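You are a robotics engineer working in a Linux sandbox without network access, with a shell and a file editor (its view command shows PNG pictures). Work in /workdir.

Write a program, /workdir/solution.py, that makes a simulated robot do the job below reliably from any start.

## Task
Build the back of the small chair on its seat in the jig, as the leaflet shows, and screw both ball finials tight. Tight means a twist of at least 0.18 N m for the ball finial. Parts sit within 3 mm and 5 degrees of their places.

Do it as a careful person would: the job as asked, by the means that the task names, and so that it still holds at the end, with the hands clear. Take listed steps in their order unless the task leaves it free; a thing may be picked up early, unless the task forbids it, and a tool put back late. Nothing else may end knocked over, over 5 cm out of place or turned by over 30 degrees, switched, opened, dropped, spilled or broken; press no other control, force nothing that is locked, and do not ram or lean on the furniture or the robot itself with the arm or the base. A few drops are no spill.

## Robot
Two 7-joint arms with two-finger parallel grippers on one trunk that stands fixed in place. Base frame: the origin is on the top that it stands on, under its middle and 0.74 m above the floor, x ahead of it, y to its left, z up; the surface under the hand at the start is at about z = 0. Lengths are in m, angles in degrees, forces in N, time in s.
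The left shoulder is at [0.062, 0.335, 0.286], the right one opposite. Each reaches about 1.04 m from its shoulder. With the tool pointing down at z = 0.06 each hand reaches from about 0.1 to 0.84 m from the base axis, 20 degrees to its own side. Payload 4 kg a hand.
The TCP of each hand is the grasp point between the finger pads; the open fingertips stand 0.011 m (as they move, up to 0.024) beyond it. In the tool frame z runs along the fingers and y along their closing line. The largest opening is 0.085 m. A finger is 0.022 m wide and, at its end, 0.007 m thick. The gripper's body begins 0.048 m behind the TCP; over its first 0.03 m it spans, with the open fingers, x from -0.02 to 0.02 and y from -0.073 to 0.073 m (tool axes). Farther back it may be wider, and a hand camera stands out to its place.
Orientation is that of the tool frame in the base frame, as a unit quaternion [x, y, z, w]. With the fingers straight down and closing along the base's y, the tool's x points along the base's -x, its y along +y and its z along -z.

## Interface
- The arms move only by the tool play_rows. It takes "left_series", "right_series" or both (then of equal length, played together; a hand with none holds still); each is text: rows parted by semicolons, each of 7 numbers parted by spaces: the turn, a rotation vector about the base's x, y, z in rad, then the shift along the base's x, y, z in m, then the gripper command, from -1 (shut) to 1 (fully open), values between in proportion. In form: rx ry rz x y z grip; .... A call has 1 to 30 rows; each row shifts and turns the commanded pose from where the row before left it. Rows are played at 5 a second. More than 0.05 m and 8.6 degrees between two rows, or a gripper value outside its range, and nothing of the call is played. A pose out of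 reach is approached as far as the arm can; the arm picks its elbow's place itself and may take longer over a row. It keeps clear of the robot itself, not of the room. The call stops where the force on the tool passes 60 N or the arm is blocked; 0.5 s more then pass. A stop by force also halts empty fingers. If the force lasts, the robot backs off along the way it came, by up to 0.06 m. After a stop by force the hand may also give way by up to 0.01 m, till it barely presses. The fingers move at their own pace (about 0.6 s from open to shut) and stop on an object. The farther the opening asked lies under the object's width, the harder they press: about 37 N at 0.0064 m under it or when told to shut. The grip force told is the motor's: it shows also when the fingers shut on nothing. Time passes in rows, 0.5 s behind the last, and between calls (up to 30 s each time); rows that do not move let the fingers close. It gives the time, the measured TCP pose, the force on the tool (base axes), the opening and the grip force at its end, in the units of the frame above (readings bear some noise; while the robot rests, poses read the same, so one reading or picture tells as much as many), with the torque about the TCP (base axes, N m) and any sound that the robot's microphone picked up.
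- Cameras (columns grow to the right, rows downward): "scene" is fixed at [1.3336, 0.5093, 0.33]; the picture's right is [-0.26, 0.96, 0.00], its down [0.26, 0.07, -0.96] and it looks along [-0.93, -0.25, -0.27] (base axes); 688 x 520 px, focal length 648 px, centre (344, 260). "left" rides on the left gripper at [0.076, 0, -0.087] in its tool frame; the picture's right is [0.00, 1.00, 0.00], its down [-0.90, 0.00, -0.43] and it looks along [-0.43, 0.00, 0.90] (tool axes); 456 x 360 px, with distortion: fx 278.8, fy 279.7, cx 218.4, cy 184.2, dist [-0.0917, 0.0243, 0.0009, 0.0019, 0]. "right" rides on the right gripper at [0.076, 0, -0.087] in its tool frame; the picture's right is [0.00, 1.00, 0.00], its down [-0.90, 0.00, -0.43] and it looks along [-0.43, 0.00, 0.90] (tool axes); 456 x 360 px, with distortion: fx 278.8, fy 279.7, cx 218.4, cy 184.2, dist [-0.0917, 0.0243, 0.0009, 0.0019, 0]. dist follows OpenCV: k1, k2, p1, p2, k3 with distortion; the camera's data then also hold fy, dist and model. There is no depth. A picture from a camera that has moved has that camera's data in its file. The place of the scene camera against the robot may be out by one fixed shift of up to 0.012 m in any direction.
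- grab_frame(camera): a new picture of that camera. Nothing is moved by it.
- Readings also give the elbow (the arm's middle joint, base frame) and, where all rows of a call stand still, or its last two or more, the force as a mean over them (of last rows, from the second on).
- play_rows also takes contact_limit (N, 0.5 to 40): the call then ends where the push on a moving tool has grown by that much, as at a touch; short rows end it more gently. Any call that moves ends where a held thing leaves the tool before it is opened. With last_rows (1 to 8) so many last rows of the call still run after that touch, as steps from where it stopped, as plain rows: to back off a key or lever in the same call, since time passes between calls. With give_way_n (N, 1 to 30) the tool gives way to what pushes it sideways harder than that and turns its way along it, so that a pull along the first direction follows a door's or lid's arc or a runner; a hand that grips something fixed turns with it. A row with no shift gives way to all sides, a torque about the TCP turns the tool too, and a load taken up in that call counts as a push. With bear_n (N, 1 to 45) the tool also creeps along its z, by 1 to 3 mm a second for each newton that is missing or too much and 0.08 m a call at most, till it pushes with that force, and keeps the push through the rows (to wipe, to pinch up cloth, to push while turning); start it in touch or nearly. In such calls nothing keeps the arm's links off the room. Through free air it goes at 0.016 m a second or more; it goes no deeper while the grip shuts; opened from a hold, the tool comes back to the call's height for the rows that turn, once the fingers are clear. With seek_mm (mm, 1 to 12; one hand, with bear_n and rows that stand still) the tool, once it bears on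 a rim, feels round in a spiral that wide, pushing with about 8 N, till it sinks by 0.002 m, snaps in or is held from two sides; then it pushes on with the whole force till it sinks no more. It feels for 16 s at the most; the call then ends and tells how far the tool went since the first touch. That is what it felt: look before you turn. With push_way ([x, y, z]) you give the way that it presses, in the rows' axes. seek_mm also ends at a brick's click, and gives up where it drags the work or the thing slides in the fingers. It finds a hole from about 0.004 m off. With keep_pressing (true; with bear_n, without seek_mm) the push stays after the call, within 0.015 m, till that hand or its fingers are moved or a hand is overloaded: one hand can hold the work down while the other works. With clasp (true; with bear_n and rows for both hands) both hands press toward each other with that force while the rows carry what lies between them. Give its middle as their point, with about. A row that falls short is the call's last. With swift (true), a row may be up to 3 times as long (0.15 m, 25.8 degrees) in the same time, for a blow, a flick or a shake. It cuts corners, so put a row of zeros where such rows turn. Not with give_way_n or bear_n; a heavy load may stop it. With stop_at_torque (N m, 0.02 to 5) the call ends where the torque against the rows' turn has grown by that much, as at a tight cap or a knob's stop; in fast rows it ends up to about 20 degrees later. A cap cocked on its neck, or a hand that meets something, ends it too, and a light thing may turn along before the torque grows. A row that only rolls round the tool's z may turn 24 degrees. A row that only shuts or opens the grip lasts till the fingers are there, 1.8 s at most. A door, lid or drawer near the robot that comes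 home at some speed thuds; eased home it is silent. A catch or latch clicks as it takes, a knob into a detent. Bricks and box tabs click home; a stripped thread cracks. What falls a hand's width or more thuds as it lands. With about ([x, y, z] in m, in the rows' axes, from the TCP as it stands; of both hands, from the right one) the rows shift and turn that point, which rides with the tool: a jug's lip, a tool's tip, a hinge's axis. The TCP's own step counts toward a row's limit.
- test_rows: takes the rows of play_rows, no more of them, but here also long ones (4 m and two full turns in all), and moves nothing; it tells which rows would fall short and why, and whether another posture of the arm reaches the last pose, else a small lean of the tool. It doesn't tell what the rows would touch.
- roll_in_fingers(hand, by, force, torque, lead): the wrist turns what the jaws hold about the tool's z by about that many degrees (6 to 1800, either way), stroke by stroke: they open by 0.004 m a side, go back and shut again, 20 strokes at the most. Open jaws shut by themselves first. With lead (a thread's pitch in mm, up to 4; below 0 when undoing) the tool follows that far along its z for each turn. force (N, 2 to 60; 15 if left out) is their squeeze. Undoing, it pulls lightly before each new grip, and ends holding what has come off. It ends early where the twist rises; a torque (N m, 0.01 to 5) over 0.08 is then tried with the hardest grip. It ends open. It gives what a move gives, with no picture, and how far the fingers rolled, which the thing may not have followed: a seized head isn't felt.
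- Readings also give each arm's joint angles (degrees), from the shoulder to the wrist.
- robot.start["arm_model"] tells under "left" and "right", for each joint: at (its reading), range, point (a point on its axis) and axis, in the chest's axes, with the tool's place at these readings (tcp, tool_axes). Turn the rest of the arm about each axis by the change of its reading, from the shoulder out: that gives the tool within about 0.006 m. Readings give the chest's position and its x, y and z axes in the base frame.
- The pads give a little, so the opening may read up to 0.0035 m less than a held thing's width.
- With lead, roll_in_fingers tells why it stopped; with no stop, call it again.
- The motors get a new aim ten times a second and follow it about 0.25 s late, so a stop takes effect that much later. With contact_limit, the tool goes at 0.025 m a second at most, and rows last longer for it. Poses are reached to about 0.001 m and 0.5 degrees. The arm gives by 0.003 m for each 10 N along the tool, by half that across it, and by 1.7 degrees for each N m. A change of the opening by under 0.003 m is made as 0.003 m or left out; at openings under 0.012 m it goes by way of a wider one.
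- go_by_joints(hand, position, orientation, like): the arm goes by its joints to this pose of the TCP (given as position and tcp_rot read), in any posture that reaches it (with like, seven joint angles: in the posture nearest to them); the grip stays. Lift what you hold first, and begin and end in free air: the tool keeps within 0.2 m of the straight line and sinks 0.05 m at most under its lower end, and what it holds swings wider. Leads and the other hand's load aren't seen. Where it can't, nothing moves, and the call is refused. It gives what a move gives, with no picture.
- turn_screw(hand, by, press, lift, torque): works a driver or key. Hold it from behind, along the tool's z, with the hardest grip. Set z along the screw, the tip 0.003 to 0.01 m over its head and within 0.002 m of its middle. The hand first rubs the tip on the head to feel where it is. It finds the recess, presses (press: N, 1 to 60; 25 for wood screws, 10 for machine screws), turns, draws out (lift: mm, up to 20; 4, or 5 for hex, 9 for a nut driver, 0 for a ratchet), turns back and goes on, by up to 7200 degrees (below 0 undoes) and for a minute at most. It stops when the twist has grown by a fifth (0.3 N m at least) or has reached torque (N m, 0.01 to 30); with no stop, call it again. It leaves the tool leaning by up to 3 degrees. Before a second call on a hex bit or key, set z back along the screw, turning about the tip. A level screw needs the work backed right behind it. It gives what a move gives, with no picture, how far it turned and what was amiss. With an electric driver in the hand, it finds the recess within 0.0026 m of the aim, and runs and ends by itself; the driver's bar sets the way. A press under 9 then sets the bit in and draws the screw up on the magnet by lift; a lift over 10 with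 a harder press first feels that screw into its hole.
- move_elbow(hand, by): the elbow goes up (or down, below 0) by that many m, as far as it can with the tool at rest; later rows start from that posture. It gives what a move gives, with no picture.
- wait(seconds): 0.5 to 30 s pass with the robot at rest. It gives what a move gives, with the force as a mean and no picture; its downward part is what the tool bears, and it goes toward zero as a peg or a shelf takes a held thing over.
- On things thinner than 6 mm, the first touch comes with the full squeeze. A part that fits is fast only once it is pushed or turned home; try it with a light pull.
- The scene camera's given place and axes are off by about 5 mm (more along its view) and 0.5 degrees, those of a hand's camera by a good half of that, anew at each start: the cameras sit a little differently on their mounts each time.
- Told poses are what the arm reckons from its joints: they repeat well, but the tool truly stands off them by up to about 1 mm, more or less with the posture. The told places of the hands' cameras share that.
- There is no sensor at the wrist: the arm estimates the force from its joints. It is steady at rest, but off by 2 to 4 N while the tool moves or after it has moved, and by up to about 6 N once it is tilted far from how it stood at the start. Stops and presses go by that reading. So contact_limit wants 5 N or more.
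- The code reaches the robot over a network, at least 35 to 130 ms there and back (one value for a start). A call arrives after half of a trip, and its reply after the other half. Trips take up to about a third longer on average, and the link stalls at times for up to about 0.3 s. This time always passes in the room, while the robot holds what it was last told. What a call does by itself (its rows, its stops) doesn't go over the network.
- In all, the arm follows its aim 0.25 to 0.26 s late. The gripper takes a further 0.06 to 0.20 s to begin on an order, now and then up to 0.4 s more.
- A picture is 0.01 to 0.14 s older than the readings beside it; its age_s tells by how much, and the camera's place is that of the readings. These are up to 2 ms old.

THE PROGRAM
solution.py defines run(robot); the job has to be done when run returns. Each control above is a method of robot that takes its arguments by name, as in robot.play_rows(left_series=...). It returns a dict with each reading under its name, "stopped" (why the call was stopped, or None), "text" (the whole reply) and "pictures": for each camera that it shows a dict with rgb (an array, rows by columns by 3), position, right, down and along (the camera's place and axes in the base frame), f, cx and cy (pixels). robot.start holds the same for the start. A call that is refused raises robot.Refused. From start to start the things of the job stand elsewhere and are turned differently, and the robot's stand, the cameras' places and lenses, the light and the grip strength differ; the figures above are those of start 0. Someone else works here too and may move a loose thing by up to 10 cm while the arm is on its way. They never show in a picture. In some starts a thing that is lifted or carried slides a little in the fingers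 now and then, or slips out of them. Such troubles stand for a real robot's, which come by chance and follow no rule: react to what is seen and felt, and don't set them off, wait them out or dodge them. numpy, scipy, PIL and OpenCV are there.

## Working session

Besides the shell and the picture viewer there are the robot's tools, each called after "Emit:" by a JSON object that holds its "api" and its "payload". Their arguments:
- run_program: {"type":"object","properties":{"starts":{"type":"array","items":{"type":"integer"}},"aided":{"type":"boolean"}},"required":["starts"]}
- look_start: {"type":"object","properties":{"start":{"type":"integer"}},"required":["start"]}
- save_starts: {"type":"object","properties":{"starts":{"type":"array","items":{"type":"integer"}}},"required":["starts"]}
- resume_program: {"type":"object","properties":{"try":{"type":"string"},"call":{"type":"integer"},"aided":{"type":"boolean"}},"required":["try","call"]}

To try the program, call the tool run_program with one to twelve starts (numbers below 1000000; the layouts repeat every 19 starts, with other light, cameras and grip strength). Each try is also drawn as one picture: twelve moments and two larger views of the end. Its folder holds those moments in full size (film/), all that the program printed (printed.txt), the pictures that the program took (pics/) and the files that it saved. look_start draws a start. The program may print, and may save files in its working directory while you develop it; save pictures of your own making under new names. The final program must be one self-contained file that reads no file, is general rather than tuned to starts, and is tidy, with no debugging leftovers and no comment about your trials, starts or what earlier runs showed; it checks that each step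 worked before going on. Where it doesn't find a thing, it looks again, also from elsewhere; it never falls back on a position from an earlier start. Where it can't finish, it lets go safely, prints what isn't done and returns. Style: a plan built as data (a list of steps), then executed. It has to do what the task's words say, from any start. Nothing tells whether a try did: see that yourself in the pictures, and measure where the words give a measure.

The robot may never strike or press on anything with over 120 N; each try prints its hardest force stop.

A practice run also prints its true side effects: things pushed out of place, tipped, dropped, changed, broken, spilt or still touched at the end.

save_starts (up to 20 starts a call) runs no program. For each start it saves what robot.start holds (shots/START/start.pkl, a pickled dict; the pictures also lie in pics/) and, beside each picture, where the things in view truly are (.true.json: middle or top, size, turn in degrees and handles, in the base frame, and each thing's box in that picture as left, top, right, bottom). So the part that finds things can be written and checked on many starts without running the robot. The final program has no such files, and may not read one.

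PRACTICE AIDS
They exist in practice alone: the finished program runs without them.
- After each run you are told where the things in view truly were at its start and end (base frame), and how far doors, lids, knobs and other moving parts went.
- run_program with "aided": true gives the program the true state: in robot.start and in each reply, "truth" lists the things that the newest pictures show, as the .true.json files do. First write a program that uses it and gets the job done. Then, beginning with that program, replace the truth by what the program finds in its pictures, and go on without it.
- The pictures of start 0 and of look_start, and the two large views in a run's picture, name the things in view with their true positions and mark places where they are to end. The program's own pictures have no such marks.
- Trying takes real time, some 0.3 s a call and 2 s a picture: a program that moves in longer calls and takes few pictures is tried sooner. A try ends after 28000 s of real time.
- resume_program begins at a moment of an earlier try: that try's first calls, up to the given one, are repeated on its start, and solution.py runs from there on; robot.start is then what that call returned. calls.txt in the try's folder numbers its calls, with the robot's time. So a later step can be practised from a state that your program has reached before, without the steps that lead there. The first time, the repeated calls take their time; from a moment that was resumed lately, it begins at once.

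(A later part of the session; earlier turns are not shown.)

Emit:
{"api": "run_program", "payload": {"starts": [2,3,5,8], "aided": true}}

```text
start 2: the program ran to its end; ended at 1254 s after 661 calls; force stops 0; side effects: none; picture: runs/023_start2/film.png
truly, at the start (base frame, m): chair post middle [0.12, -0.05, 0.123], turned 45.0 degrees; chair post middle [0.17, 0.0, 0.123], turned 45.0 degrees; lower back rail middle [0.609, 0.279, 0.01], turned 137.0 degrees; turned spindle middle [0.144, -0.117, 0.084], turned 45.0 degrees; turned spindle middle [0.175, -0.086, 0.084], turned 45.0 degrees; turned spindle middle [0.206, -0.055, 0.084], turned 45.0 degrees; turned spindle middle [0.238, -0.024, 0.084], turned 45.0 degrees; vase splat middle [0.24, -0.12, 0.084], turned 45.0 degrees; arched crest rail middle [0.63, 0.374, 0.023], turned -38.0 degrees; ball finial middle [0.719, 0.418, 0.013], turned 37.0 degrees; ball finial middle [0.664, 0.483, 0.013], turned -148.0 degrees; small chair seat middle [0.431, 0.134, 0.025], turned 45.0 degrees; leaflet middle [0.414, 0.607, 0.133], turned 55.0 degrees
truly, at the end (base frame, m): chair post middle [0.469, 0.269, 0.154], turned 38.0 degrees; chair post middle [0.274, 0.112, 0.136], turned 45.0 degrees; lower back rail middle [0.373, 0.19, 0.091], turned 38.0 degrees; turned spindle middle [0.439, 0.246, 0.167], turned 22.0 degrees; turned spindle middle [0.292, 0.134, 0.154], turned -157.0 degrees; turned spindle middle [0.411, 0.223, 0.165], turned -178.0 degrees; turned spindle middle [0.325, 0.153, 0.157], turned 13.0 degrees; vase splat middle [0.371, 0.191, 0.162], turned 38.0 degrees; arched crest rail middle [0.368, 0.192, 0.251], turned 40.0 degrees; ball finial middle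 [0.719, 0.418, 0.013], turned 37.0 degrees; ball finial middle [0.463, 0.273, 0.279], turned 94.0 degrees; small chair seat middle [0.431, 0.134, 0.025], turned 45.0 degrees
.8 0.1 0.1] err[-0.5 -0.3  0.1] tilt0/0
first finial: the finial is not tight
   [450 888s] confirm finial True q0.75 n231 err[-0.6 -0.2  0. ] tilt0/1
   [454] go_by_joints None 
   [459] roll_in_fingers the twist at the wrist rose to the torque asked for fingers rolled: 17.0 | strokes: 2 | stopped: the twist at the wrist rose to the torque asked for
   [461] STOP stopped in row 3 (left hand): the torque grew by the amount asked; the commanded pose is now the measured one
   [476 936s] inspect True q0.59 n119 off [ 0.4 -2.1  0. ] err[-1.6 -0.5 -2.1] tilt0/0
first finial: the finial is not tight
   [488 958s] confirm finial True q0.77 n224 err[-0.5 -0.5  0.1] tilt0/1
   [496] roll_in_fingers the twist at the wrist rose to the torque asked for fingers rolled: 21.0 | strokes: 2 | stopped: the twist at the wrist rose to the torque asked for
   [498] STOP stopped in row 3 (left hand): the torque grew by the amount asked; the commanded pose is now the measured one
   [513 1001s] inspect True q0.60 n156 off [0.9 0.5 0.1] err[-0.3 -0.4  0.4] tilt0/0
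first finial: the finial is not tight
   [524 1018s] confirm finial True q0.74 n230 err[-0.6 -0.4  0.1] tilt0/1
   [528] go_by_joints None 
   [535] roll_in_fingers the twist at the wrist rose to the torque asked for fingers rolled: 22.0 | strokes: 2 | stopped: the twist at the wrist rose to the torque asked for
   [537] STOP stopped in row 3 (left hand): the torque grew by the amount asked; the commanded pose is now the measured one
   [564 1090s] confirm finial True q0.74 n223 err[-0.6 -0.4  0.1] tilt0/1
   [564 1090s] inspect True q0.74 n223 off [0.7 0.1 0.6] err[-0.6 -0.4  0.1] tilt0/1
first finial: the finial is not tight
   [572 1102s] picked finial tilt 1 cost 0.0 open 48 width 26.4
   [578 1109s] watch q0.64 n113 moved [ 1.6  0.5 -0.1] 1.1 err[0.1 0.  0.4] tilt5/1 F [-0.9  0.2 -2.1]
   [579 1111s] felt, short by [ 3.   1.1 13.1] F [-0.2  0.1 -1.1]
   [584 1116s] felt, short by [-1.8 -1.2  8.7] F [ 2.   0.2 -0.3]
   [586 1116s] watch q0.45 n105 moved [0. 0. 0.] 0.0 err[ -2.2  -0.7 -12.1] tilt0/0 F [ 2.   0.2 -0.3]
   [602 1137s] confirm finial False q0.23 n227 err[ -5.2  10.4 -12. ] tilt2/0
   [605] go_by_joints None 
   [619 1183s] search finial []
   [634] go_by_joints None 
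   [652 1234s] search finial [('0.62', 128)]
   [661 1254s] confirm finial False q0.42 n120 err[  -6.4 -289.9 -260.5] tilt3/98
first finial: the finial is nowhere to be seen
not done: first finial, second finial
   [661 1254s] end; cpu 50

start 3: the program ran to its end; ended at 1272 s after 683 calls; force stops 0; side effects: none; picture: runs/023_start3/film.png
truly, at the start (base frame, m): chair post middle [0.12, -0.05, 0.123], turned 45.0 degrees; chair post middle [0.17, 0.0, 0.123], turned 45.0 degrees; lower back rail middle [0.601, 0.3, 0.01], turned 132.0 degrees; turned spindle middle [0.144, -0.117, 0.084], turned 45.0 degrees; turned spindle middle [0.175, -0.086, 0.084], turned 45.0 degrees; turned spindle middle [0.206, -0.055, 0.084], turned 45.0 degrees; turned spindle middle [0.238, -0.024, 0.084], turned 45.0 degrees; vase splat middle [0.24, -0.12, 0.084], turned 45.0 degrees; arched crest rail middle [0.664, 0.336, 0.023], turned 139.0 degrees; ball finial middle [0.64, 0.457, 0.013], turned 57.0 degrees; ball finial middle [0.829, 0.41, 0.013], turned -98.0 degrees; leaflet middle [0.39, 0.497, 0.133], turned 48.0 degrees; small chair seat middle [0.431, 0.134, 0.025], turned 45.0 degrees
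truly, at the end (base frame, m): chair post middle [0.453, 0.29, 0.136], turned 43.0 degrees; chair post middle [0.276, 0.113, 0.136], turned 45.0 degrees; lower back rail middle [0.365, 0.202, 0.081], turned -135.0 degrees; turned spindle middle [0.427, 0.264, 0.151], turned -120.0 degrees; turned spindle middle [0.302, 0.14, 0.151], turned 61.0 degrees; turned spindle middle [0.401, 0.238, 0.151], turned 30.0 degrees; turned spindle middle [0.328, 0.165, 0.151], turned 30.0 degrees; vase splat middle [0.364, 0.202, 0.151], turned 45.0 degrees; arched crest rail middle [0.364, 0.202, 0.235], turned -135.0 degrees; ball finial middle [0.453, 0.29, 0.261], turned 6.0 degrees; ball finial middle [0.829, 0.41, 0.013], turned -98.0 degrees; leaflet middle [0.39, 0.497, 0.133], turned 48.0 degrees; small chair seat middle [0.431, 0.134, 0.025], turned 45.0 degrees
.7] tilt0/1
   [516] roll_in_fingers the twist at the wrist rose to the torque asked for fingers rolled: 43.0 | strokes: 2 | stopped: the twist at the wrist rose to the torque asked for
   [518] STOP stopped in row 3 (left hand): the torque grew by the amount asked; the commanded pose is now the measured one
   [533 1008s] inspect True q0.62 n157 off [0.5 0.1 0.1] err[ 0.4 -0.   0. ] tilt0/0
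first finial: the finial is not tight
   [544 1023s] confirm finial True q0.67 n234 err[ 0.8  0.4 -0.4] tilt0/1
   [551] roll_in_fingers the twist at the wrist rose to the torque asked for fingers rolled: 23.0 | strokes: 2 | stopped: the twist at the wrist rose to the torque asked for
   [553] STOP stopped in row 4 (left hand): the torque grew by the amount asked; the commanded pose is now the measured one
   [568 1068s] inspect True q0.68 n157 off [0.8 0.2 0.1] err[0.7 0.1 0.2] tilt0/0
first finial: the finial is not tight
   [580 1090s] confirm finial True q0.74 n225 err[ 0.6 -0.   0.8] tilt0/1
   [588] roll_in_fingers the twist at the wrist rose to the torque asked for fingers rolled: 22.0 | strokes: 2 | stopped: the twist at the wrist rose to the torque asked for
   [590] STOP stopped in row 3 (left hand): the torque grew by the amount asked; the commanded pose is now the measured one
   [605 1132s] inspect True q0.68 n157 off [0.7 0.2 0.1] err[0.5 0.1 0.2] tilt0/0
first finial: the finial is not tight
   [617 1153s] confirm finial True q0.68 n224 err[ 0.4 -0.   0.9] tilt0/1
   [625] roll_in_fingers the twist at the wrist rose to the torque asked for fingers rolled: 22.0 | strokes: 2 | stopped: the twist at the wrist rose to the torque asked for
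   [627] STOP stopped in row 3 (left hand): the torque grew by the amount asked; the commanded pose is now the measured one
   [642 1195s] inspect True q0.66 n157 off [0.7 0.3 0.1] err[0.5 0.1 0.2] tilt0/0
first finial: the finial is not tight
   [654 1216s] confirm finial True q0.77 n226 err[ 0.5 -0.2  0.4] tilt0/1
   [658] go_by_joints None 
   [664] roll_in_fingers the twist at the wrist rose to the torque asked for fingers rolled: 23.0 | strokes: 2 | stopped: the twist at the wrist rose to the torque asked for
   [666] STOP stopped in row 8 (left hand): the torque grew by the amount asked; the commanded pose is now the measured one
   [681 1267s] inspect True q0.66 n157 off [ 0.7 -0.1  0.1] err[ 0.4  0.2 -0.1] tilt0/0
first finial: the finial is not tight
not done: first finial, second finial
   [683 1272s] end; cpu 59

start 5: the program ran to its end; ended at 1655 s after 616 calls; force stops 0; side effects: none; picture: runs/023_start5/film.png
truly, at the start (base frame, m): chair post middle [0.049, -0.12, 0.123], turned 45.0 degrees; chair post middle [0.099, -0.071, 0.123], turned 45.0 degrees; lower back rail middle [0.514, 0.211, 0.01], turned 136.0 degrees; turned spindle middle [0.074, -0.188, 0.084], turned 45.0 degrees; turned spindle middle [0.105, -0.157, 0.084], turned 45.0 degrees; turned spindle middle [0.136, -0.126, 0.084], turned 45.0 degrees; turned spindle middle [0.167, -0.095, 0.084], turned 45.0 degrees; vase splat middle [0.17, -0.191, 0.084], turned 45.0 degrees; arched crest rail middle [0.566, 0.251, 0.023], turned 139.0 degrees; ball finial middle [0.63, 0.368, 0.013], turned -116.0 degrees; ball finial middle [0.606, 0.303, 0.013], turned 65.0 degrees; small chair seat middle [0.361, 0.064, 0.025], turned 45.0 degrees; leaflet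 middle [0.38, 0.546, 0.133], turned 57.0 degrees
truly, at the end (base frame, m): chair post middle [0.382, 0.219, 0.136], turned 134.0 degrees; chair post middle [0.205, 0.043, 0.136], turned -45.0 degrees; lower back rail middle [0.294, 0.131, 0.081], turned 45.0 degrees; turned spindle middle [0.356, 0.193, 0.151], turned -130.0 degrees; turned spindle middle [0.232, 0.069, 0.151], turned -123.0 degrees; turned spindle middle [0.331, 0.168, 0.151], turned 75.0 degrees; turned spindle middle [0.257, 0.095, 0.151], turned 90.0 degrees; vase splat middle [0.294, 0.131, 0.151], turned 45.0 degrees; arched crest rail middle [0.293, 0.131, 0.235], turned 45.0 degrees; ball finial middle [0.673, 0.296, 0.013], turned -100.0 degrees; ball finial middle [0.382, 0.219, 0.261], turned -34.0 degrees; small chair seat middle [0.361, 0.064, 0.025], turned 45.0 degrees; leaflet middle [0.38, 0.546, 0.133], turned 57.0 degrees
-0.2  0.3  0.2] tilt0/1
   [442] roll_in_fingers it turns too hard, or the strokes slip, at about 0.28 N m fingers rolled: 335.0 | strokes: 4 | stopped: it turns too hard, or the strokes slip, at about 0.28 N m
   [444] STOP stopped in row 11 (left hand): the torque grew by the amount asked; the commanded pose is now the measured one
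   [459 993s] inspect True q0.65 n156 off [ 0.5 -0.6  0. ] err[-0.2  0.6 -0.6] tilt0/0
first finial: the finial is not tight
   [470 1008s] confirm finial True q0.78 n231 err[-0.1  0.3  0.2] tilt0/1
   [477] roll_in_fingers it turns too hard, or the strokes slip, at about 0.29 N m fingers rolled: 266.0 | strokes: 4 | stopped: it turns too hard, or the strokes slip, at about 0.29 N m
   [494 1076s] inspect True q0.72 n145 off [ 0.5 -0.9  0.1] err[-0.2  0.6 -0.9] tilt0/0
first finial: the finial is not tight
   [505] go_by_joints None 
   [509 1102s] confirm finial True q0.77 n217 err[-0.3  0.3  0.1] tilt0/2
   [518] roll_in_fingers None fingers rolled: 850.0 | strokes: 5
   [519] roll_in_fingers None fingers rolled: 750.0 | strokes: 5
   [520] roll_in_fingers it turns too hard, or the strokes slip, at about 0.27 N m fingers rolled: 210.0 | strokes: 4 | stopped: it turns too hard, or the strokes slip, at about 0.27 N m
   [522] STOP stopped in row 14 (left hand): the torque grew by the amount asked; the commanded pose is now the measured one
   [537 1322s] inspect True q0.69 n124 off [ 0.7 -1.6  0.1] err[ 0.5  0.6 -1.7] tilt0/0
first finial: the finial is not tight
   [542] go_by_joints None 
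   [552 1351s] confirm finial True q0.78 n219 err[-0.1  0.3 -0.3] tilt0/1
   [560] roll_in_fingers None fingers rolled: 810.0 | strokes: 5
   [561] roll_in_fingers None fingers rolled: 720.0 | strokes: 5
   [562] roll_in_fingers the twist at the wrist rose to the torque asked for fingers rolled: 255.0 | strokes: 4 | stopped: the twist at the wrist rose to the torque asked for
   [579 1564s] inspect True q0.71 n125 off [ 0.4 -1.6  0.1] err[ 0.4  1.  -1.6] tilt0/0
first finial: the finial is not tight
   [590 1579s] confirm finial True q0.74 n231 err[0.3 0.4 0.2] tilt0/1
   [597] roll_in_fingers it turns too hard, or the strokes slip, at about 0.28 N m fingers rolled: 336.0 | strokes: 4 | stopped: it turns too hard, or the strokes slip, at about 0.28 N m
   [614 1650s] inspect True q0.70 n124 off [ 0.4 -1.8  0. ] err[ 0.4  1.  -1.9] tilt0/0
first finial: the finial is not tight
not done: first finial, second finial
   [616 1655s] end; cpu 43

start 8: the program ran to its end; ended at 1746 s after 685 calls; force stops 0; side effects: none; picture: runs/023_start8/film.png
truly, at the start (base frame, m): chair post middle [0.12, -0.049, 0.123], turned 45.0 degrees; chair post middle [0.17, 0.0, 0.123], turned 45.0 degrees; lower back rail middle [0.625, 0.277, 0.01], turned -32.0 degrees; turned spindle middle [0.144, -0.117, 0.084], turned 45.0 degrees; turned spindle middle [0.175, -0.086, 0.084], turned 45.0 degrees; turned spindle middle [0.206, -0.055, 0.084], turned 45.0 degrees; turned spindle middle [0.238, -0.024, 0.084], turned 45.0 degrees; vase splat middle [0.24, -0.12, 0.084], turned 45.0 degrees; arched crest rail middle [0.646, 0.397, 0.023], turned 131.0 degrees; ball finial middle [0.644, 0.518, 0.013], turned -59.0 degrees; ball finial middle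 [0.776, 0.441, 0.013], turned -72.0 degrees; leaflet middle [0.362, 0.521, 0.133], turned 44.0 degrees; small chair seat middle [0.431, 0.134, 0.025], turned 45.0 degrees
truly, at the end (base frame, m): chair post middle [0.453, 0.29, 0.136], turned 44.0 degrees; chair post middle [0.276, 0.114, 0.136], turned 45.0 degrees; lower back rail middle [0.364, 0.202, 0.081], turned 45.0 degrees; turned spindle middle [0.427, 0.264, 0.151], turned 45.0 degrees; turned spindle middle [0.302, 0.14, 0.151], turned -150.0 degrees; turned spindle middle [0.401, 0.238, 0.151], turned -165.0 degrees; turned spindle middle [0.327, 0.165, 0.151], turned 30.0 degrees; vase splat middle [0.364, 0.202, 0.151], turned 45.0 degrees; arched crest rail middle [0.364, 0.202, 0.235], turned -135.0 degrees; ball finial middle [0.453, 0.29, 0.261], turned 0.0 degrees; ball finial middle [0.776, 0.441, 0.013], turned -72.0 degrees; small chair seat middle [0.431, 0.134, 0.025], turned 45.0 degrees; leaflet middle [0.362, 0.521, 0.133], turned 44.0 degrees
not tight
   [528] go_by_joints None 
   [537 1035s] confirm finial True q0.72 n233 err[-0.3  0.4 -0.3] tilt0/1
   [545] roll_in_fingers None fingers rolled: 720.0 | strokes: 5
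   [546] roll_in_fingers None fingers rolled: 600.0 | strokes: 4
   [547] roll_in_fingers the twist at the wrist rose to the torque asked for fingers rolled: 320.0 | strokes: 4 | stopped: the twist at the wrist rose to the torque asked for
   [549] STOP stopped in row 3 (left hand): the torque grew by the amount asked; the commanded pose is now the measured one
   [564 1228s] inspect True q0.62 n156 off [0.6 0.8 0.2] err[-0.6  0.3  0.7] tilt0/0
first finial: the finial is not tight
   [569] go_by_joints None 
   [579 1260s] confirm finial True q0.76 n221 err[-0.4 -0.1  0.4] tilt0/1
   [587] roll_in_fingers the twist at the wrist rose to the torque asked for fingers rolled: 321.0 | strokes: 5 | stopped: the twist at the wrist rose to the torque asked for
   [589] STOP stopped in row 3 (left hand): the torque grew by the amount asked; the commanded pose is now the measured one
   [604 1335s] inspect True q0.64 n156 off [ 0.6 -0.4  0.1] err[-0.3  0.1 -0.4] tilt0/0
first finial: the finial is not tight
   [615] go_by_joints None 
   [619 1365s] confirm finial True q0.71 n231 err[ 0.  -0.1  0.1] tilt0/2
   [626] roll_in_fingers the twist at the wrist rose to the torque asked for fingers rolled: 315.0 | strokes: 4 | stopped: the twist at the wrist rose to the torque asked for
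   [628] STOP stopped in row 3 (left hand): the torque grew by the amount asked; the commanded pose is now the measured one
   [643 1432s] inspect True q0.61 n156 off [0.5 0.7 0.2] err[-0.4 -0.2  0.7] tilt0/0
first finial: the finial is not tight
   [648] go_by_joints None 
   [657 1459s] confirm finial True q0.73 n229 err[ 0.2  0.4 -0. ] tilt0/1
   [663] roll_in_fingers None fingers rolled: 720.0 | strokes: 5
   [664] roll_in_fingers None fingers rolled: 600.0 | strokes: 4
   [665] roll_in_fingers None fingers rolled: 720.0 | strokes: 5
   [666] roll_in_fingers the twist at the wrist rose to the torque asked for fingers rolled: 391.0 | strokes: 5 | stopped: the twist at the wrist rose to the torque asked for
   [668] STOP stopped in row 17 (left hand): the torque grew by the amount asked; the commanded pose is now the measured one
   [683 1741s] inspect True q0.59 n155 off [0.6 0.7 0.3] err[-0.3 -0.3  0.7] tilt0/0
first finial: the finial is not tight
not done: first finial, second finial
   [685 1746s] end; cpu 46
```

```bash
cd /workdir && grep -v "^done\|go_by" runs/023_start3/printed.txt | cut -c1-200 | head -90
```

```text
   grab keys ['stopped', 'text', 'taken', 'truth', 'pictures']
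   [46 65s] search lower rail [('0.89', 1626), ('0.66', 1010)]
   [46 65s] search crest rail [('0.89', 1201)]
   [46 65s] search finial [('0.85', 325), ('0.89', 213), ('0.60', 171)]
   [46 65s] search finial [('0.89', 213), ('0.60', 171), ('0.92', 47)]
   [57 114s] jig [431.7 134.2  -0. ] yaw 44.99 rack [-314.9   25.     0. ] 44.96 lost []
   [57 114s] left [ 0.9 -1.9 -3.8] [ 0.27  0.03 -0.43] cast 0.04
   [57 114s] right [ 2.5  0.6 -5.5] [0.23 0.14 0.36] cast 0.00
   [67 133s] picked post tilt 0 cost 0.0 open 38 width 16.3
   [72 141s] watch q0.69 n326 moved [0.1 0.1 0.5] 0.8 err[-0.3 -0.3  0.4] tilt0/1 F [ 2.9  0.7 -0.4]
   [75 145s] felt, short by [-0.3  0.1 26.2] F [ 1.7 -0.5  1. ]
   [77 145s] watch q0.69 n325 moved [ 0.1  0.1 -0.3] 0.2 err[-0.1 -0.5  0.8] tilt1/0 F [ 1.7 -0.5  1. ]
   [79 145s] watch q0.66 n325 moved [ 0.1  0.1 -0.2] 0.1 err[-0.1 -0.5  0.5] tilt1/0 F [ 1.7 -0.5  1. ]
   [80 163s] seek [ 1.5  0.2 -2.2] : [[1.0, 0.0, 0.0001], [0.0, 1.0, 0.0001], [-0.0001, -0.0001, 1.0]]
   [81 164s] felt, short by [ 0.3 -0.1 20.6] F [ 0.8 -1.3  0.5]
   [83 164s] watch q0.67 n313 moved [-2.2 -2.1  3.9] 1.2 err[-0.3 -1.4  1.7] tilt1/0 F [ 0.8 -1.3  0.5]
   [85 164s] watch q0.64 n304 moved [-0.5 -0.5 -1.5] 0.3 err[-0.5 -1.6  0.3] tilt1/1 F [ 0.8 -1.3  0.5]
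   [89 170s] felt, short by [ 0.1 -0.3  8. ] F [-0.1 -0.1  1. ]
   [91 170s] watch q0.69 n296 moved [0.4 0.4 0.3] 0.1 err[ 1.   0.  -0.4] tilt0/0 F [-0.1 -0.1  1. ]
   [96 174s] inspect True q0.80 n338 off [ 0.4 -2.2  0.3] err[-0.1 -0.6 -2.7] tilt0/0
   [105 188s] picked post tilt 0 cost 0.0 open 38 width 16.3
   [109 191s] watch q0.70 n299 moved [-0.1 -0.1  1.2] 0.2 err[ 0.7 -0.5  1.3] tilt0/0 F [-0.4 -2.5 -0.1]
   [112 195s] felt, short by [ 0.6 -0.4 25.6] F [0.8 0.2 1.3]
   [114 195s] watch q0.68 n294 moved [ 0.1  0.1 -1.9] 0.3 err[ 1.  -0.  -0.9] tilt1/0 F [0.8 0.2 1.3]
   [116 195s] watch q0.67 n294 moved [-0.2 -0.2  0.2] 0.1 err[ 1.1  0.  -0.6] tilt1/1 F [0.8 0.2 1.3]
   [117] STOP stopped in row 2 (left hand): it sank and bears again, or is held from two sides; the commanded pose is now the measured one
   [117 210s] seek [  3.6   0.9 -17.5] stopped in row 2 (left hand): it sank and bears again, or is held from two sides; the commanded pose is now the measured one
   [118 211s] felt, short by [ 1.2 -0.   5.6] F [1.9 0.1 1. ]
   [120 211s] watch q0.62 n279 moved [-2.6 -2.3 -9.6] 0.9 err[  1.5   0.3 -11.8] tilt2/1 F [1.9 0.1 1. ]
   [125 216s] inspect True q0.84 n330 off [0.2 0.5 0.3] err[0.3 0.2 0. ] tilt0/0
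   [137 236s] confirm lower rail True q0.87 n798 err[ 0.5 -0.4 -0.7] tilt0/0
   [147 254s] picked lower rail tilt 0 cost 1.0 open 52 width 30.0
   [149] STOP stopped in row 7 (left hand): the held thing left the tool; the commanded pose is now the measured one
   [149 256s] follow failed 27 goal [0.36 0.2  0.32] [-0. -0. -1.] miss [236.5  98.6 -26.5] 86.8 q [-2. 48. -8. 84.  7. 48. 40.] [ -2.  34. -10.  63.   5.  84.  42.] min ease 21 heard: thud
stopped in row 7 (left hand): the held thing left the tool; the commanded pose is now the measured one
lower rail: the lower rail slipped out of the fingers
   [163 273s] search lower rail [('0.86', 1064), ('0.71', 776)]
   [173 290s] confirm lower rail True q0.84 n798 err[ 0.6 -0.7 -0.6] tilt0/1
   [182 302s] picked lower rail tilt 1 cost 0.8 open 52 width 30.0
   [188 312s] watch q0.74 n266 moved [-0.6 -0.6 -0.8] 0.1 err[ 0.1 -0.6 -0.7] tilt1/0 F [ 1.6 -1.3  1.5]
   [195 329s] felt, short by [0.7 0.  6.5] F [ 2.1  0.9 -0.5]
   [197 329s] watch q0.72 n308 moved [-0.1 -0.1  1.5] 0.3 err[ 0.2 -0.6  0.2] tilt1/0 F [ 2.1  0.9 -0.5]
   [202 333s] inspect True q0.80 n396 off [0.7 0.2 0.1] err[ 0.1 -0.1  0.2] tilt0/0
   [211 349s] picked spindle tilt 0 cost 0.0 open 34 width 12.0
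   [213] STOP stopped in row 23 (left hand): the held thing left the tool; the commanded pose is now the measured one
   [213 354s] follow failed 26 goal [0.43 0.26 0.25] [ 0.  0. -1.] miss [ 0.6 -6.7 68. ] 0.4 q [ 51.  35. -44.  96.  27.  60.  32.] [-30.  16. -53.  92.  13.  78. 125.] min ease 29 heard: thud
stopped in row 23 (left hand): the held thing left the tool; the commanded pose is now the measured one
first spindle: the spindle slipped out of the fingers
   [233 392s] search spindle [('0.91', 533)]
   [243 407s] confirm spindle True q0.91 n438 err[ 0.2 -0.5  0.3] tilt92/92
   [254 420s] picked spindle tilt 2 cost 1.2 open 39 width 16.3
   [259 430s] watch q0.85 n107 moved [ 0.2 -0.6 -1.9] 0.9 err[ 1.1 -0.6  0.2] tilt90/89 F [ 1.1 -0.9 -0.6]
   [261 434s] felt, short by [-0.3  0.3  8. ] F [ 2.  -1.2  1.4]
   [263 434s] watch q0.80 n107 moved [ 0.  -0.   0.1] 0.0 err[ 0.  -0.8  0. ] tilt91/90 F [ 2.  -1.2  1.4]
   [276 451s] confirm spindle True q0.90 n446 err[ 0.1 -0.1 -0.2] tilt92/91
   [284 464s] picked spindle tilt 31 cost 2.8 open 39 width 16.3
   [291 482s] watch q0.69 n161 moved [0.8 3.  0.3] 2.4 err[ 0.4 -0.9 -1. ] tilt0/3 F [-1.  -3.2  0. ]
   [297 489s] felt, short by [-0.1  0.3  7.4] F [-0.9 -2.1  1.7]
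   [299 489s] watch q0.79 n119 moved [-0.3 -1.  -1.2] 0.5 err[ 0.3 -0.5 -2.2] tilt1/1 F [-0.9 -2.1  1.7]
   [304 493s] inspect True q0.81 n163 off [ 0.5 -1.7  0.2] err[ 0.2  0.4 -2.2] tilt0/0
   [313 507s] picked spindle tilt 0 cost 0.0 open 34 width 12.0
   [317 512s] watch q0.72 n239 moved [ 0.1  0.1 -2.5] 0.7 err[ 1.9 -0.3 -3.8] tilt0/1 F [ 0.6 -0.7 -0.5]
   [319 515s] felt, short by [ 0.7 -0.1 16.4] F [ 0.2  0.2 -0.2]
   [321 515s] watch q0.69 n193 moved [-1.7 -1.   1.5] 0.5 err[ 1.7 -0.6 -2.5] tilt0/1 F [ 0.2  0.2 -0.2]
   [323 515s] watch q0.69 n193 moved [0.1 0.1 0. ] 0.1 err[ 1.7 -0.6 -2.5] tilt0/1 F [ 0.2  0.2 -0.2]
   [324 534s] seek [ -0.3  -0.8 -13.2] : [[1.0, 0.0, 0.0001], [0.0, 1.0, 0.0], [-0.0001, 0.0, 1.0]]
   [325 536s] felt, short by [-0.1 -1.1  4. ] F [1.2 1.7 1.6]
   [327 536s] watch q0.74 n150 moved [-0.  -0.   1.3] 0.0 err[ 0.4 -0.4 -2.4] tilt1/0 F [1.2 1.7 1.6]
   [332 539s] inspect True q0.84 n214 off [ 0.4 -1.   0.3] err[ 1.3 -0.2 -1.5] tilt0/0
   [340 551s] picked spindle tilt 0 cost 0.0 open 34 width 12.0
   [344 556s] watch q0.66 n242 moved [-0.2 -0.1 -1.9] 0.5 err[ 2.1  0.4 -2.1] tilt0/0 F [1.6 0.1 1.4]
   [349 563s] felt, short by [ 0.3 -0.5  6.2] F [ 1.4 -0.7  0.8]
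   [351 563s] watch q0.69 n206 moved [-1.1 -0.7 -0.7] 1.0 err[ 2.3  0.5 -3.1] tilt0/1 F [ 1.4 -0.7  0.8]
   [356 567s] inspect True q0.74 n259 off [ 0.1 -1.3  0.1] err[ 1.4  0.2 -1.8] tilt0/0
   [363 578s] picked spindle tilt 0 cost 0.0 open 34 width 12.0
   [367 583s] watch q0.70 n243 moved [-0.9 -0.5 -2.7] 1.1 err[ 1.6 -0.4 -3.1] tilt0/1 F [ 1.1 -1.2  0.5]
   [369 587s] felt, short by [ 0.4 -0.1  5. ] F [ 1.4 -0.4  1.1]
   [371 587s] watch q0.77 n177 moved [-1.3 -0.7  1.1] 0.3 err[ 1.1 -0.3 -2.1] tilt0/1 F [ 1.4 -0.4  1.1]
   [376 591s] inspect True q0.79 n244 off [0.2 0.3 0.3] err[ 0.6 -0.5 -0.2] tilt0/0
   [384 602s] picked splat tilt 0 cost 0.0 open 30 width 7.9
   [388 608s] watch q0.63 n230 moved [ 1.8  1.8 -5.6] 0.6 err[2.2 1.3 1.3] tilt0/1 F [ 3.9 -0.8 -1. ]
   [390 612s] felt, short by [ 0.1  0.2 10.1] F [3.7 1.6 0.2]
   [392 612s] watch q0.61 n157 moved [ 0.4  0.4 -1.3] 0.2 err[ 2.2  1.1 -0.2] tilt0/1 F [3.7 1.6 0.2]
   [397 616s] inspect True q0.61 n208 off [0.9 0.5 0.2] err[ 2.3  0.9 -0. ] tilt0/0
   [409 638s] confirm crest rail True q0.90 n624 err[ 0.9 -0.6  0.3] tilt0/0
   [417 650s] picked crest rail tilt 0 cost 0.0 open 44 width 22.1
   [425 671s] watch q0.69 n222 moved [ 0.4  0.5 -2.8] 0.3 err[ 0.7  0.  -2.2] tilt0/0 F [ 0.9 -0.7 -3.2]
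   [427 677s] felt, short by [ 1.2 -0.2  6. ] F [ 2.4 -0.6  0. ]
   [429 677s] watch q0.70 n252 moved [-0.1 -0.1  1.4] 0.3 err[ 1.7  0.2 -0.8] tilt0/0 F [ 2.4 -0.6  0. ]
   [434 681s] inspect True q0.72 n317 off [ 0.6 -1.1  0.2] err[ 1.   0.1 -0.7] tilt0/0
```

```bash
cd /workdir && for s in 2 5 8; do echo == $s; grep -v "^done\|go_by\|grab keys" runs/023_start$s/printed.txt | awk '/crest rail/&&/picked/{f=1} f||/^[a-z]/||/seek/||/left \[|right \[|jig \[/' | cut -c1-170 | head -32; done
```

```text
== 2
   [59 110s] jig [430.7 133.8   0. ] yaw 45.05 rack [-314.7   24.9    0. ] 45.03 lost []
   [59 110s] left [ 0.7 -1.7  4. ] [0.17 0.1  0.14] cast 0.03
   [59 110s] right [1.4 0.8 7.5] [-0.18 -0.11  0.  ] cast 0.00
   [82 162s] seek [-1.7 -0.5 -1.3] : [[1.0, 0.0, 0.0001], [0.0, 1.0, 0.0001], [-0.0001, -0.0001, 1.0]]
   [320 509s] picked crest rail tilt 1 cost 0.0 open 44 width 22.1
   [326 520s] watch q0.70 n220 moved [-0.2 -0.2 -1.9] 0.3 err[-0.6 -0.1 -1.1] tilt1/0 F [-0.5  0.  -1.2]
   [331 528s] felt, short by [0.9 0.8 6.3] F [ 0.2  0.5 -0.7]
   [333 528s] watch q0.70 n249 moved [-2.2 -2.2  1.3] 0.3 err[-2.8 -2.4 -0.2] tilt0/0 F [ 0.2  0.5 -0.7]
   [338 532s] inspect True q0.73 n316 off [0.5 0.3 0.2] err[-1.  -1.3  0. ] tilt0/0
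   [353 561s] confirm finial True q0.64 n244 err[-1.   0.3 -0.6] tilt83/84
   [361 575s] picked finial tilt 39 cost 1.9 open 48 width 26.4
   [368 589s] watch q0.67 n84 moved [-0.2 -0.1 -0.8] 1.1 err[-0.6 -0.2 -0.7] tilt1/1 F [ 4.4 -1.4  0.6]
   [370 593s] felt, short by [ 0.6 -0.3  7.4] F [ 2.6 -0.1  1.1]
   [372 593s] watch q0.69 n76 moved [-0.2 -0.1  2. ] 0.4 err[-0.7  0.1  1.2] tilt0/0 F [ 2.6 -0.1  1.1]
   [377 597s] inspect True q0.64 n125 off [0.4 6.6 0. ] err[-0.8 -0.6  0.6] tilt0/0
   [383] roll_in_fingers None fingers rolled: 960.0 | strokes: 6
   [384] roll_in_fingers None fingers rolled: 720.0 | strokes: 5
   [385] roll_in_fingers the twist at the wrist rose to the torque asked for fingers rolled: 457.0 | strokes: 5 | stopped: the twist at the wrist rose to the torque asked
   [387] STOP stopped in row 3 (left hand): the torque grew by the amount asked; the commanded pose is now the measured one
   [400 801s] inspect True q0.64 n157 off [0.3 0.4 0.2] err[-1.1 -0.3  0.4] tilt0/0
first finial: the finial is not tight
   [414 830s] confirm finial True q0.76 n231 err[-0.4  0.1  0.2] tilt0/1
   [422] roll_in_fingers the twist at the wrist rose to the torque asked for fingers rolled: 2.0 | strokes: 2 | stopped: the twist at the wrist rose to the torque asked f
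   [424] STOP stopped in row 3 (left hand): the torque grew by the amount asked; the commanded pose is now the measured one
   [439 870s] inspect True q0.59 n156 off [0.8 0.1 0.1] err[-0.5 -0.3  0.1] tilt0/0
first finial: the finial is not tight
   [450 888s] confirm finial True q0.75 n231 err[-0.6 -0.2  0. ] tilt0/1
   [459] roll_in_fingers the twist at the wrist rose to the torque asked for fingers rolled: 17.0 | strokes: 2 | stopped: the twist at the wrist rose to the torque asked 
   [461] STOP stopped in row 3 (left hand): the torque grew by the amount asked; the commanded pose is now the measured one
   [476 936s] inspect True q0.59 n119 off [ 0.4 -2.1  0. ] err[-1.6 -0.5 -2.1] tilt0/0
first finial: the finial is not tight
   [488 958s] confirm finial True q0.77 n224 err[-0.5 -0.5  0.1] tilt0/1
== 5
   [60 104s] jig [361.   64.5   0. ] yaw 45.08 rack [-314.4   24.7   -0. ] 45.03 lost []
   [60 104s] left [-0.3 -0.3  0.8] [ 0.    0.01 -0.12] cast 0.01
   [60 104s] right [ 3.3 -2.6  3.9] [-0.13  0.22  0.14] cast 0.00
   [304 461s] picked crest rail tilt 0 cost 0.0 open 44 width 22.0
   [310 471s] watch q0.69 n228 moved [ 1.7  1.7 -1.5] 0.0 err[ 0.6  0.9 -0.9] tilt0/0 F [ 0.7  0.4 -3.7]
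   [314 478s] felt, short by [0.9 0.6 7.3] F [-0.1 -0.6 -1.6]
   [316 478s] watch q0.72 n251 moved [-1.  -1.   1.1] 0.1 err[-0.4  0.2 -0. ] tilt0/0 F [-0.1 -0.6 -1.6]
   [321 482s] inspect True q0.81 n315 off [0.8 0.6 0.3] err[-0.6  0.8  0.1] tilt0/0
   [332 501s] confirm finial False q0.62 n247 err[-1.1  1.2 -2.1] tilt83/86
   [347 528s] search finial [('0.79', 323), ('0.78', 323)]
   [357 548s] confirm finial False q0.61 n247 err[-1.   0.1  0.2] tilt83/86
   [367 565s] confirm finial True q0.65 n240 err[-1.7  0.   0.2] tilt83/90
   [375 575s] picked finial tilt 30 cost 2.1 open 48 width 26.4
   [381 585s] watch q0.63 n146 moved [ 0.1 -0.2  0.6] 0.9 err[-0.7 -0.4  0.1] tilt7/1 F [ 1.3  1.6 -0.6]
   [384 589s] felt, short by [-0.1 -0.4 12. ] F [ 1.4  1.4 -1.3]
   [386 589s] watch q0.64 n147 moved [ 0.5 -1.8  0.8] 2.9 err[ 0.1 -1.2 -0.3] tilt4/3 F [ 1.4  1.4 -1.3]
   [388 589s] watch q0.65 n149 moved [ 0.4 -1.5  0.2] 2.5 err[ 0.3 -1.9 -0.1] tilt4/5 F [ 1.4  1.4 -1.3]
   [389] STOP stopped in row 2 (left hand): it sank and bears again, or is held from two sides; the commanded pose is now the measured one
   [389 602s] seek [-3.7  0.7 -6. ] stopped in row 2 (left hand): it sank and bears again, or is held from two sides; the commanded pose is now the measured one
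   [390 603s] felt, short by [-0.5  0.   6.1] F [ 1.8  1.9 -2.9]
   [392 603s] watch q0.70 n148 moved [ 0.  -0.2  1.7] 0.1 err[ 0.2 -3.   0.5] tilt1/6 F [ 1.8  1.9 -2.9]
   [397 607s] inspect True q0.57 n162 off [0.4 6.4 0.1] err[-0.4  1.1  0.4] tilt0/0
   [406] roll_in_fingers None fingers rolled: 990.0 | strokes: 6
   [407] roll_in_fingers None fingers rolled: 900.0 | strokes: 6
   [408] roll_in_fingers None fingers rolled: 720.0 | strokes: 5
   [409] roll_in_fingers the twist at the wrist rose to the torque asked for fingers rolled: 564.0 | strokes: 6 | stopped: the twist at the wrist rose to the torque asked
   [424 912s] inspect True q0.68 n123 off [ 0.3 -1.5  0. ] err[-0.1  0.8 -1.5] tilt0/0
first finial: the finial is not tight
   [435 927s] confirm finial True q0.76 n231 err[-0.2  0.3  0.2] tilt0/1
   [442] roll_in_fingers it turns too hard, or the strokes slip, at about 0.28 N m fingers rolled: 335.0 | strokes: 4 | stopped: it turns too hard, or the strokes slip, a
   [444] STOP stopped in row 11 (left hand): the torque grew by the amount asked; the commanded pose is now the measured one
   [459 993s] inspect True q0.65 n156 off [ 0.5 -0.6  0. ] err[-0.2  0.6 -0.6] tilt0/0
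== 8
   [59 106s] jig [430.8 134.3   0. ] yaw 44.94 rack [-314.9   24.9    0. ] 44.94 lost []
   [59 106s] left [1.  1.5 3.9] [-0.07  0.22 -0.13] cast 0.08
   [59 106s] right [0.8 3.7 1.1] [ 0.66 -0.11  0.34] cast 0.00
   [107 187s] seek [ 1.1  0.  -2.9] : [[1.0, 0.0, 0.0001], [0.0, 1.0, 0.0], [-0.0001, 0.0, 1.0]]
   [120 212s] seek [ 0.5  0.2 -2.3] : [[1.0, 0.0, 0.0001], [0.0, 1.0, 0.0], [-0.0001, 0.0, 1.0]]
   [404 630s] picked crest rail tilt 1 cost 0.0 open 44 width 22.1
   [412 651s] watch q0.69 n238 moved [ 3.1  3.2 -8.8] 0.5 err[2.7 2.4 0.4] tilt0/1 F [ 0.6  0.6 -0.1]
   [418 660s] felt, short by [ 0.3 -0.8  7.8] F [ 0.6 -1.7  0.5]
   [420 660s] watch q0.71 n258 moved [-2.3 -2.3  0. ] 0.6 err[-0.1 -0.2 -0.1] tilt0/0 F [ 0.6 -1.7  0.5]
   [425 664s] inspect True q0.70 n328 off [0.1 0.7 0.1] err[-0.4 -0.4  0.4] tilt0/0
   [437 684s] confirm finial True q0.68 n233 err[-0.2  0.1 -0.4] tilt83/76
   [444 693s] picked finial tilt 16 cost 1.0 open 48 width 26.4
   [450 704s] watch q0.69 n144 moved [ 1.3 -1.3  0.3] 2.4 err[ 1.6 -1.7  0.2] tilt7/2 F [0.7 4.4 1. ]
   [454 710s] felt, short by [ 0.5 -0.1 12.7] F [1.  3.7 1.5]
   [456 710s] watch q0.65 n142 moved [-1.6  1.7  0.5] 2.2 err[-0.5  0.9 -0.3] tilt1/2 F [1.  3.7 1.5]
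   [458 710s] watch q0.68 n140 moved [ 0.3 -0.3 -0. ] 1.4 err[-0.5  1.  -0.3] tilt1/4 F [1.  3.7 1.5]
   [459 728s] seek [ 0.3  0.5 -1.3] : [[1.0, 0.0, 0.0001], [0.0, 1.0, 0.0001], [-0.0001, -0.0001, 1.0]]
   [460 729s] felt, short by [1.4 1.2 7.4] F [1.4 4.5 1.7]
   [462 729s] watch q0.65 n141 moved [ 1.2 -1.2  4.7] 3.1 err[-0.1  0.8 -0.6] tilt15/7 F [1.4 4.5 1.7]
   [464 729s] watch q0.69 n147 moved [ 0.8 -0.8  0.2] 2.0 err[ 0.2  0.4 -0.5] tilt15/9 F [1.4 4.5 1.7]
   [468 734s] felt, short by [ 0.6 -0.2 12.8] F [1.9 1.6 0.1]
   [470 734s] watch q0.70 n146 moved [ 1.3 -1.3  0.4] 1.9 err[ 0.9 -1.3  0.5] tilt5/2 F [1.9 1.6 0.1]
   [472 734s] watch q0.71 n144 moved [ 0.6 -0.6  0. ] 2.0 err[ 1.1 -1.5  0.5] tilt5/4 F [1.9 1.6 0.1]
   [473 752s] seek [ 7.4  0.6 -6.7] : [[1.0, 0.0, 0.0001], [0.0, 1.0, 0.0001], [-0.0001, -0.0001, 1.0]]
   [476 753s] watch q0.62 n141 moved [ 0.4 -0.4  4. ] 0.1 err[ 1.6 -1.5 -0. ] tilt2/5 F [-0.6  1.4 15.5]
   [478 756s] follow failed 3 goal [0.45 0.3  0.31] [ 0.58 -0.58 -0.58] miss [-0.1 -0.4 -6.6] 0.5 q [  9.  13.  53. 135. -75.  70. -41.] [ 13.   6.  53. 131. -69.  66. -5
first finial: the left hand did not arrive: out of reach
   [495 789s] confirm finial True q0.76 n218 err[-0.2 -0.1  0.3] tilt0/1
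   [504] roll_in_fingers None fingers rolled: 960.0 | strokes: 6
   [505] roll_in_fingers None fingers rolled: 720.0 | strokes: 5
   [506] roll_in_fingers the twist at the wrist rose to the torque asked for fingers rolled: 475.0 | strokes: 6 | stopped: the twist at the wrist rose to the torque asked
   [508] STOP stopped in row 11 (left hand): the torque grew by the amount asked; the commanded pose is now the measured one
```

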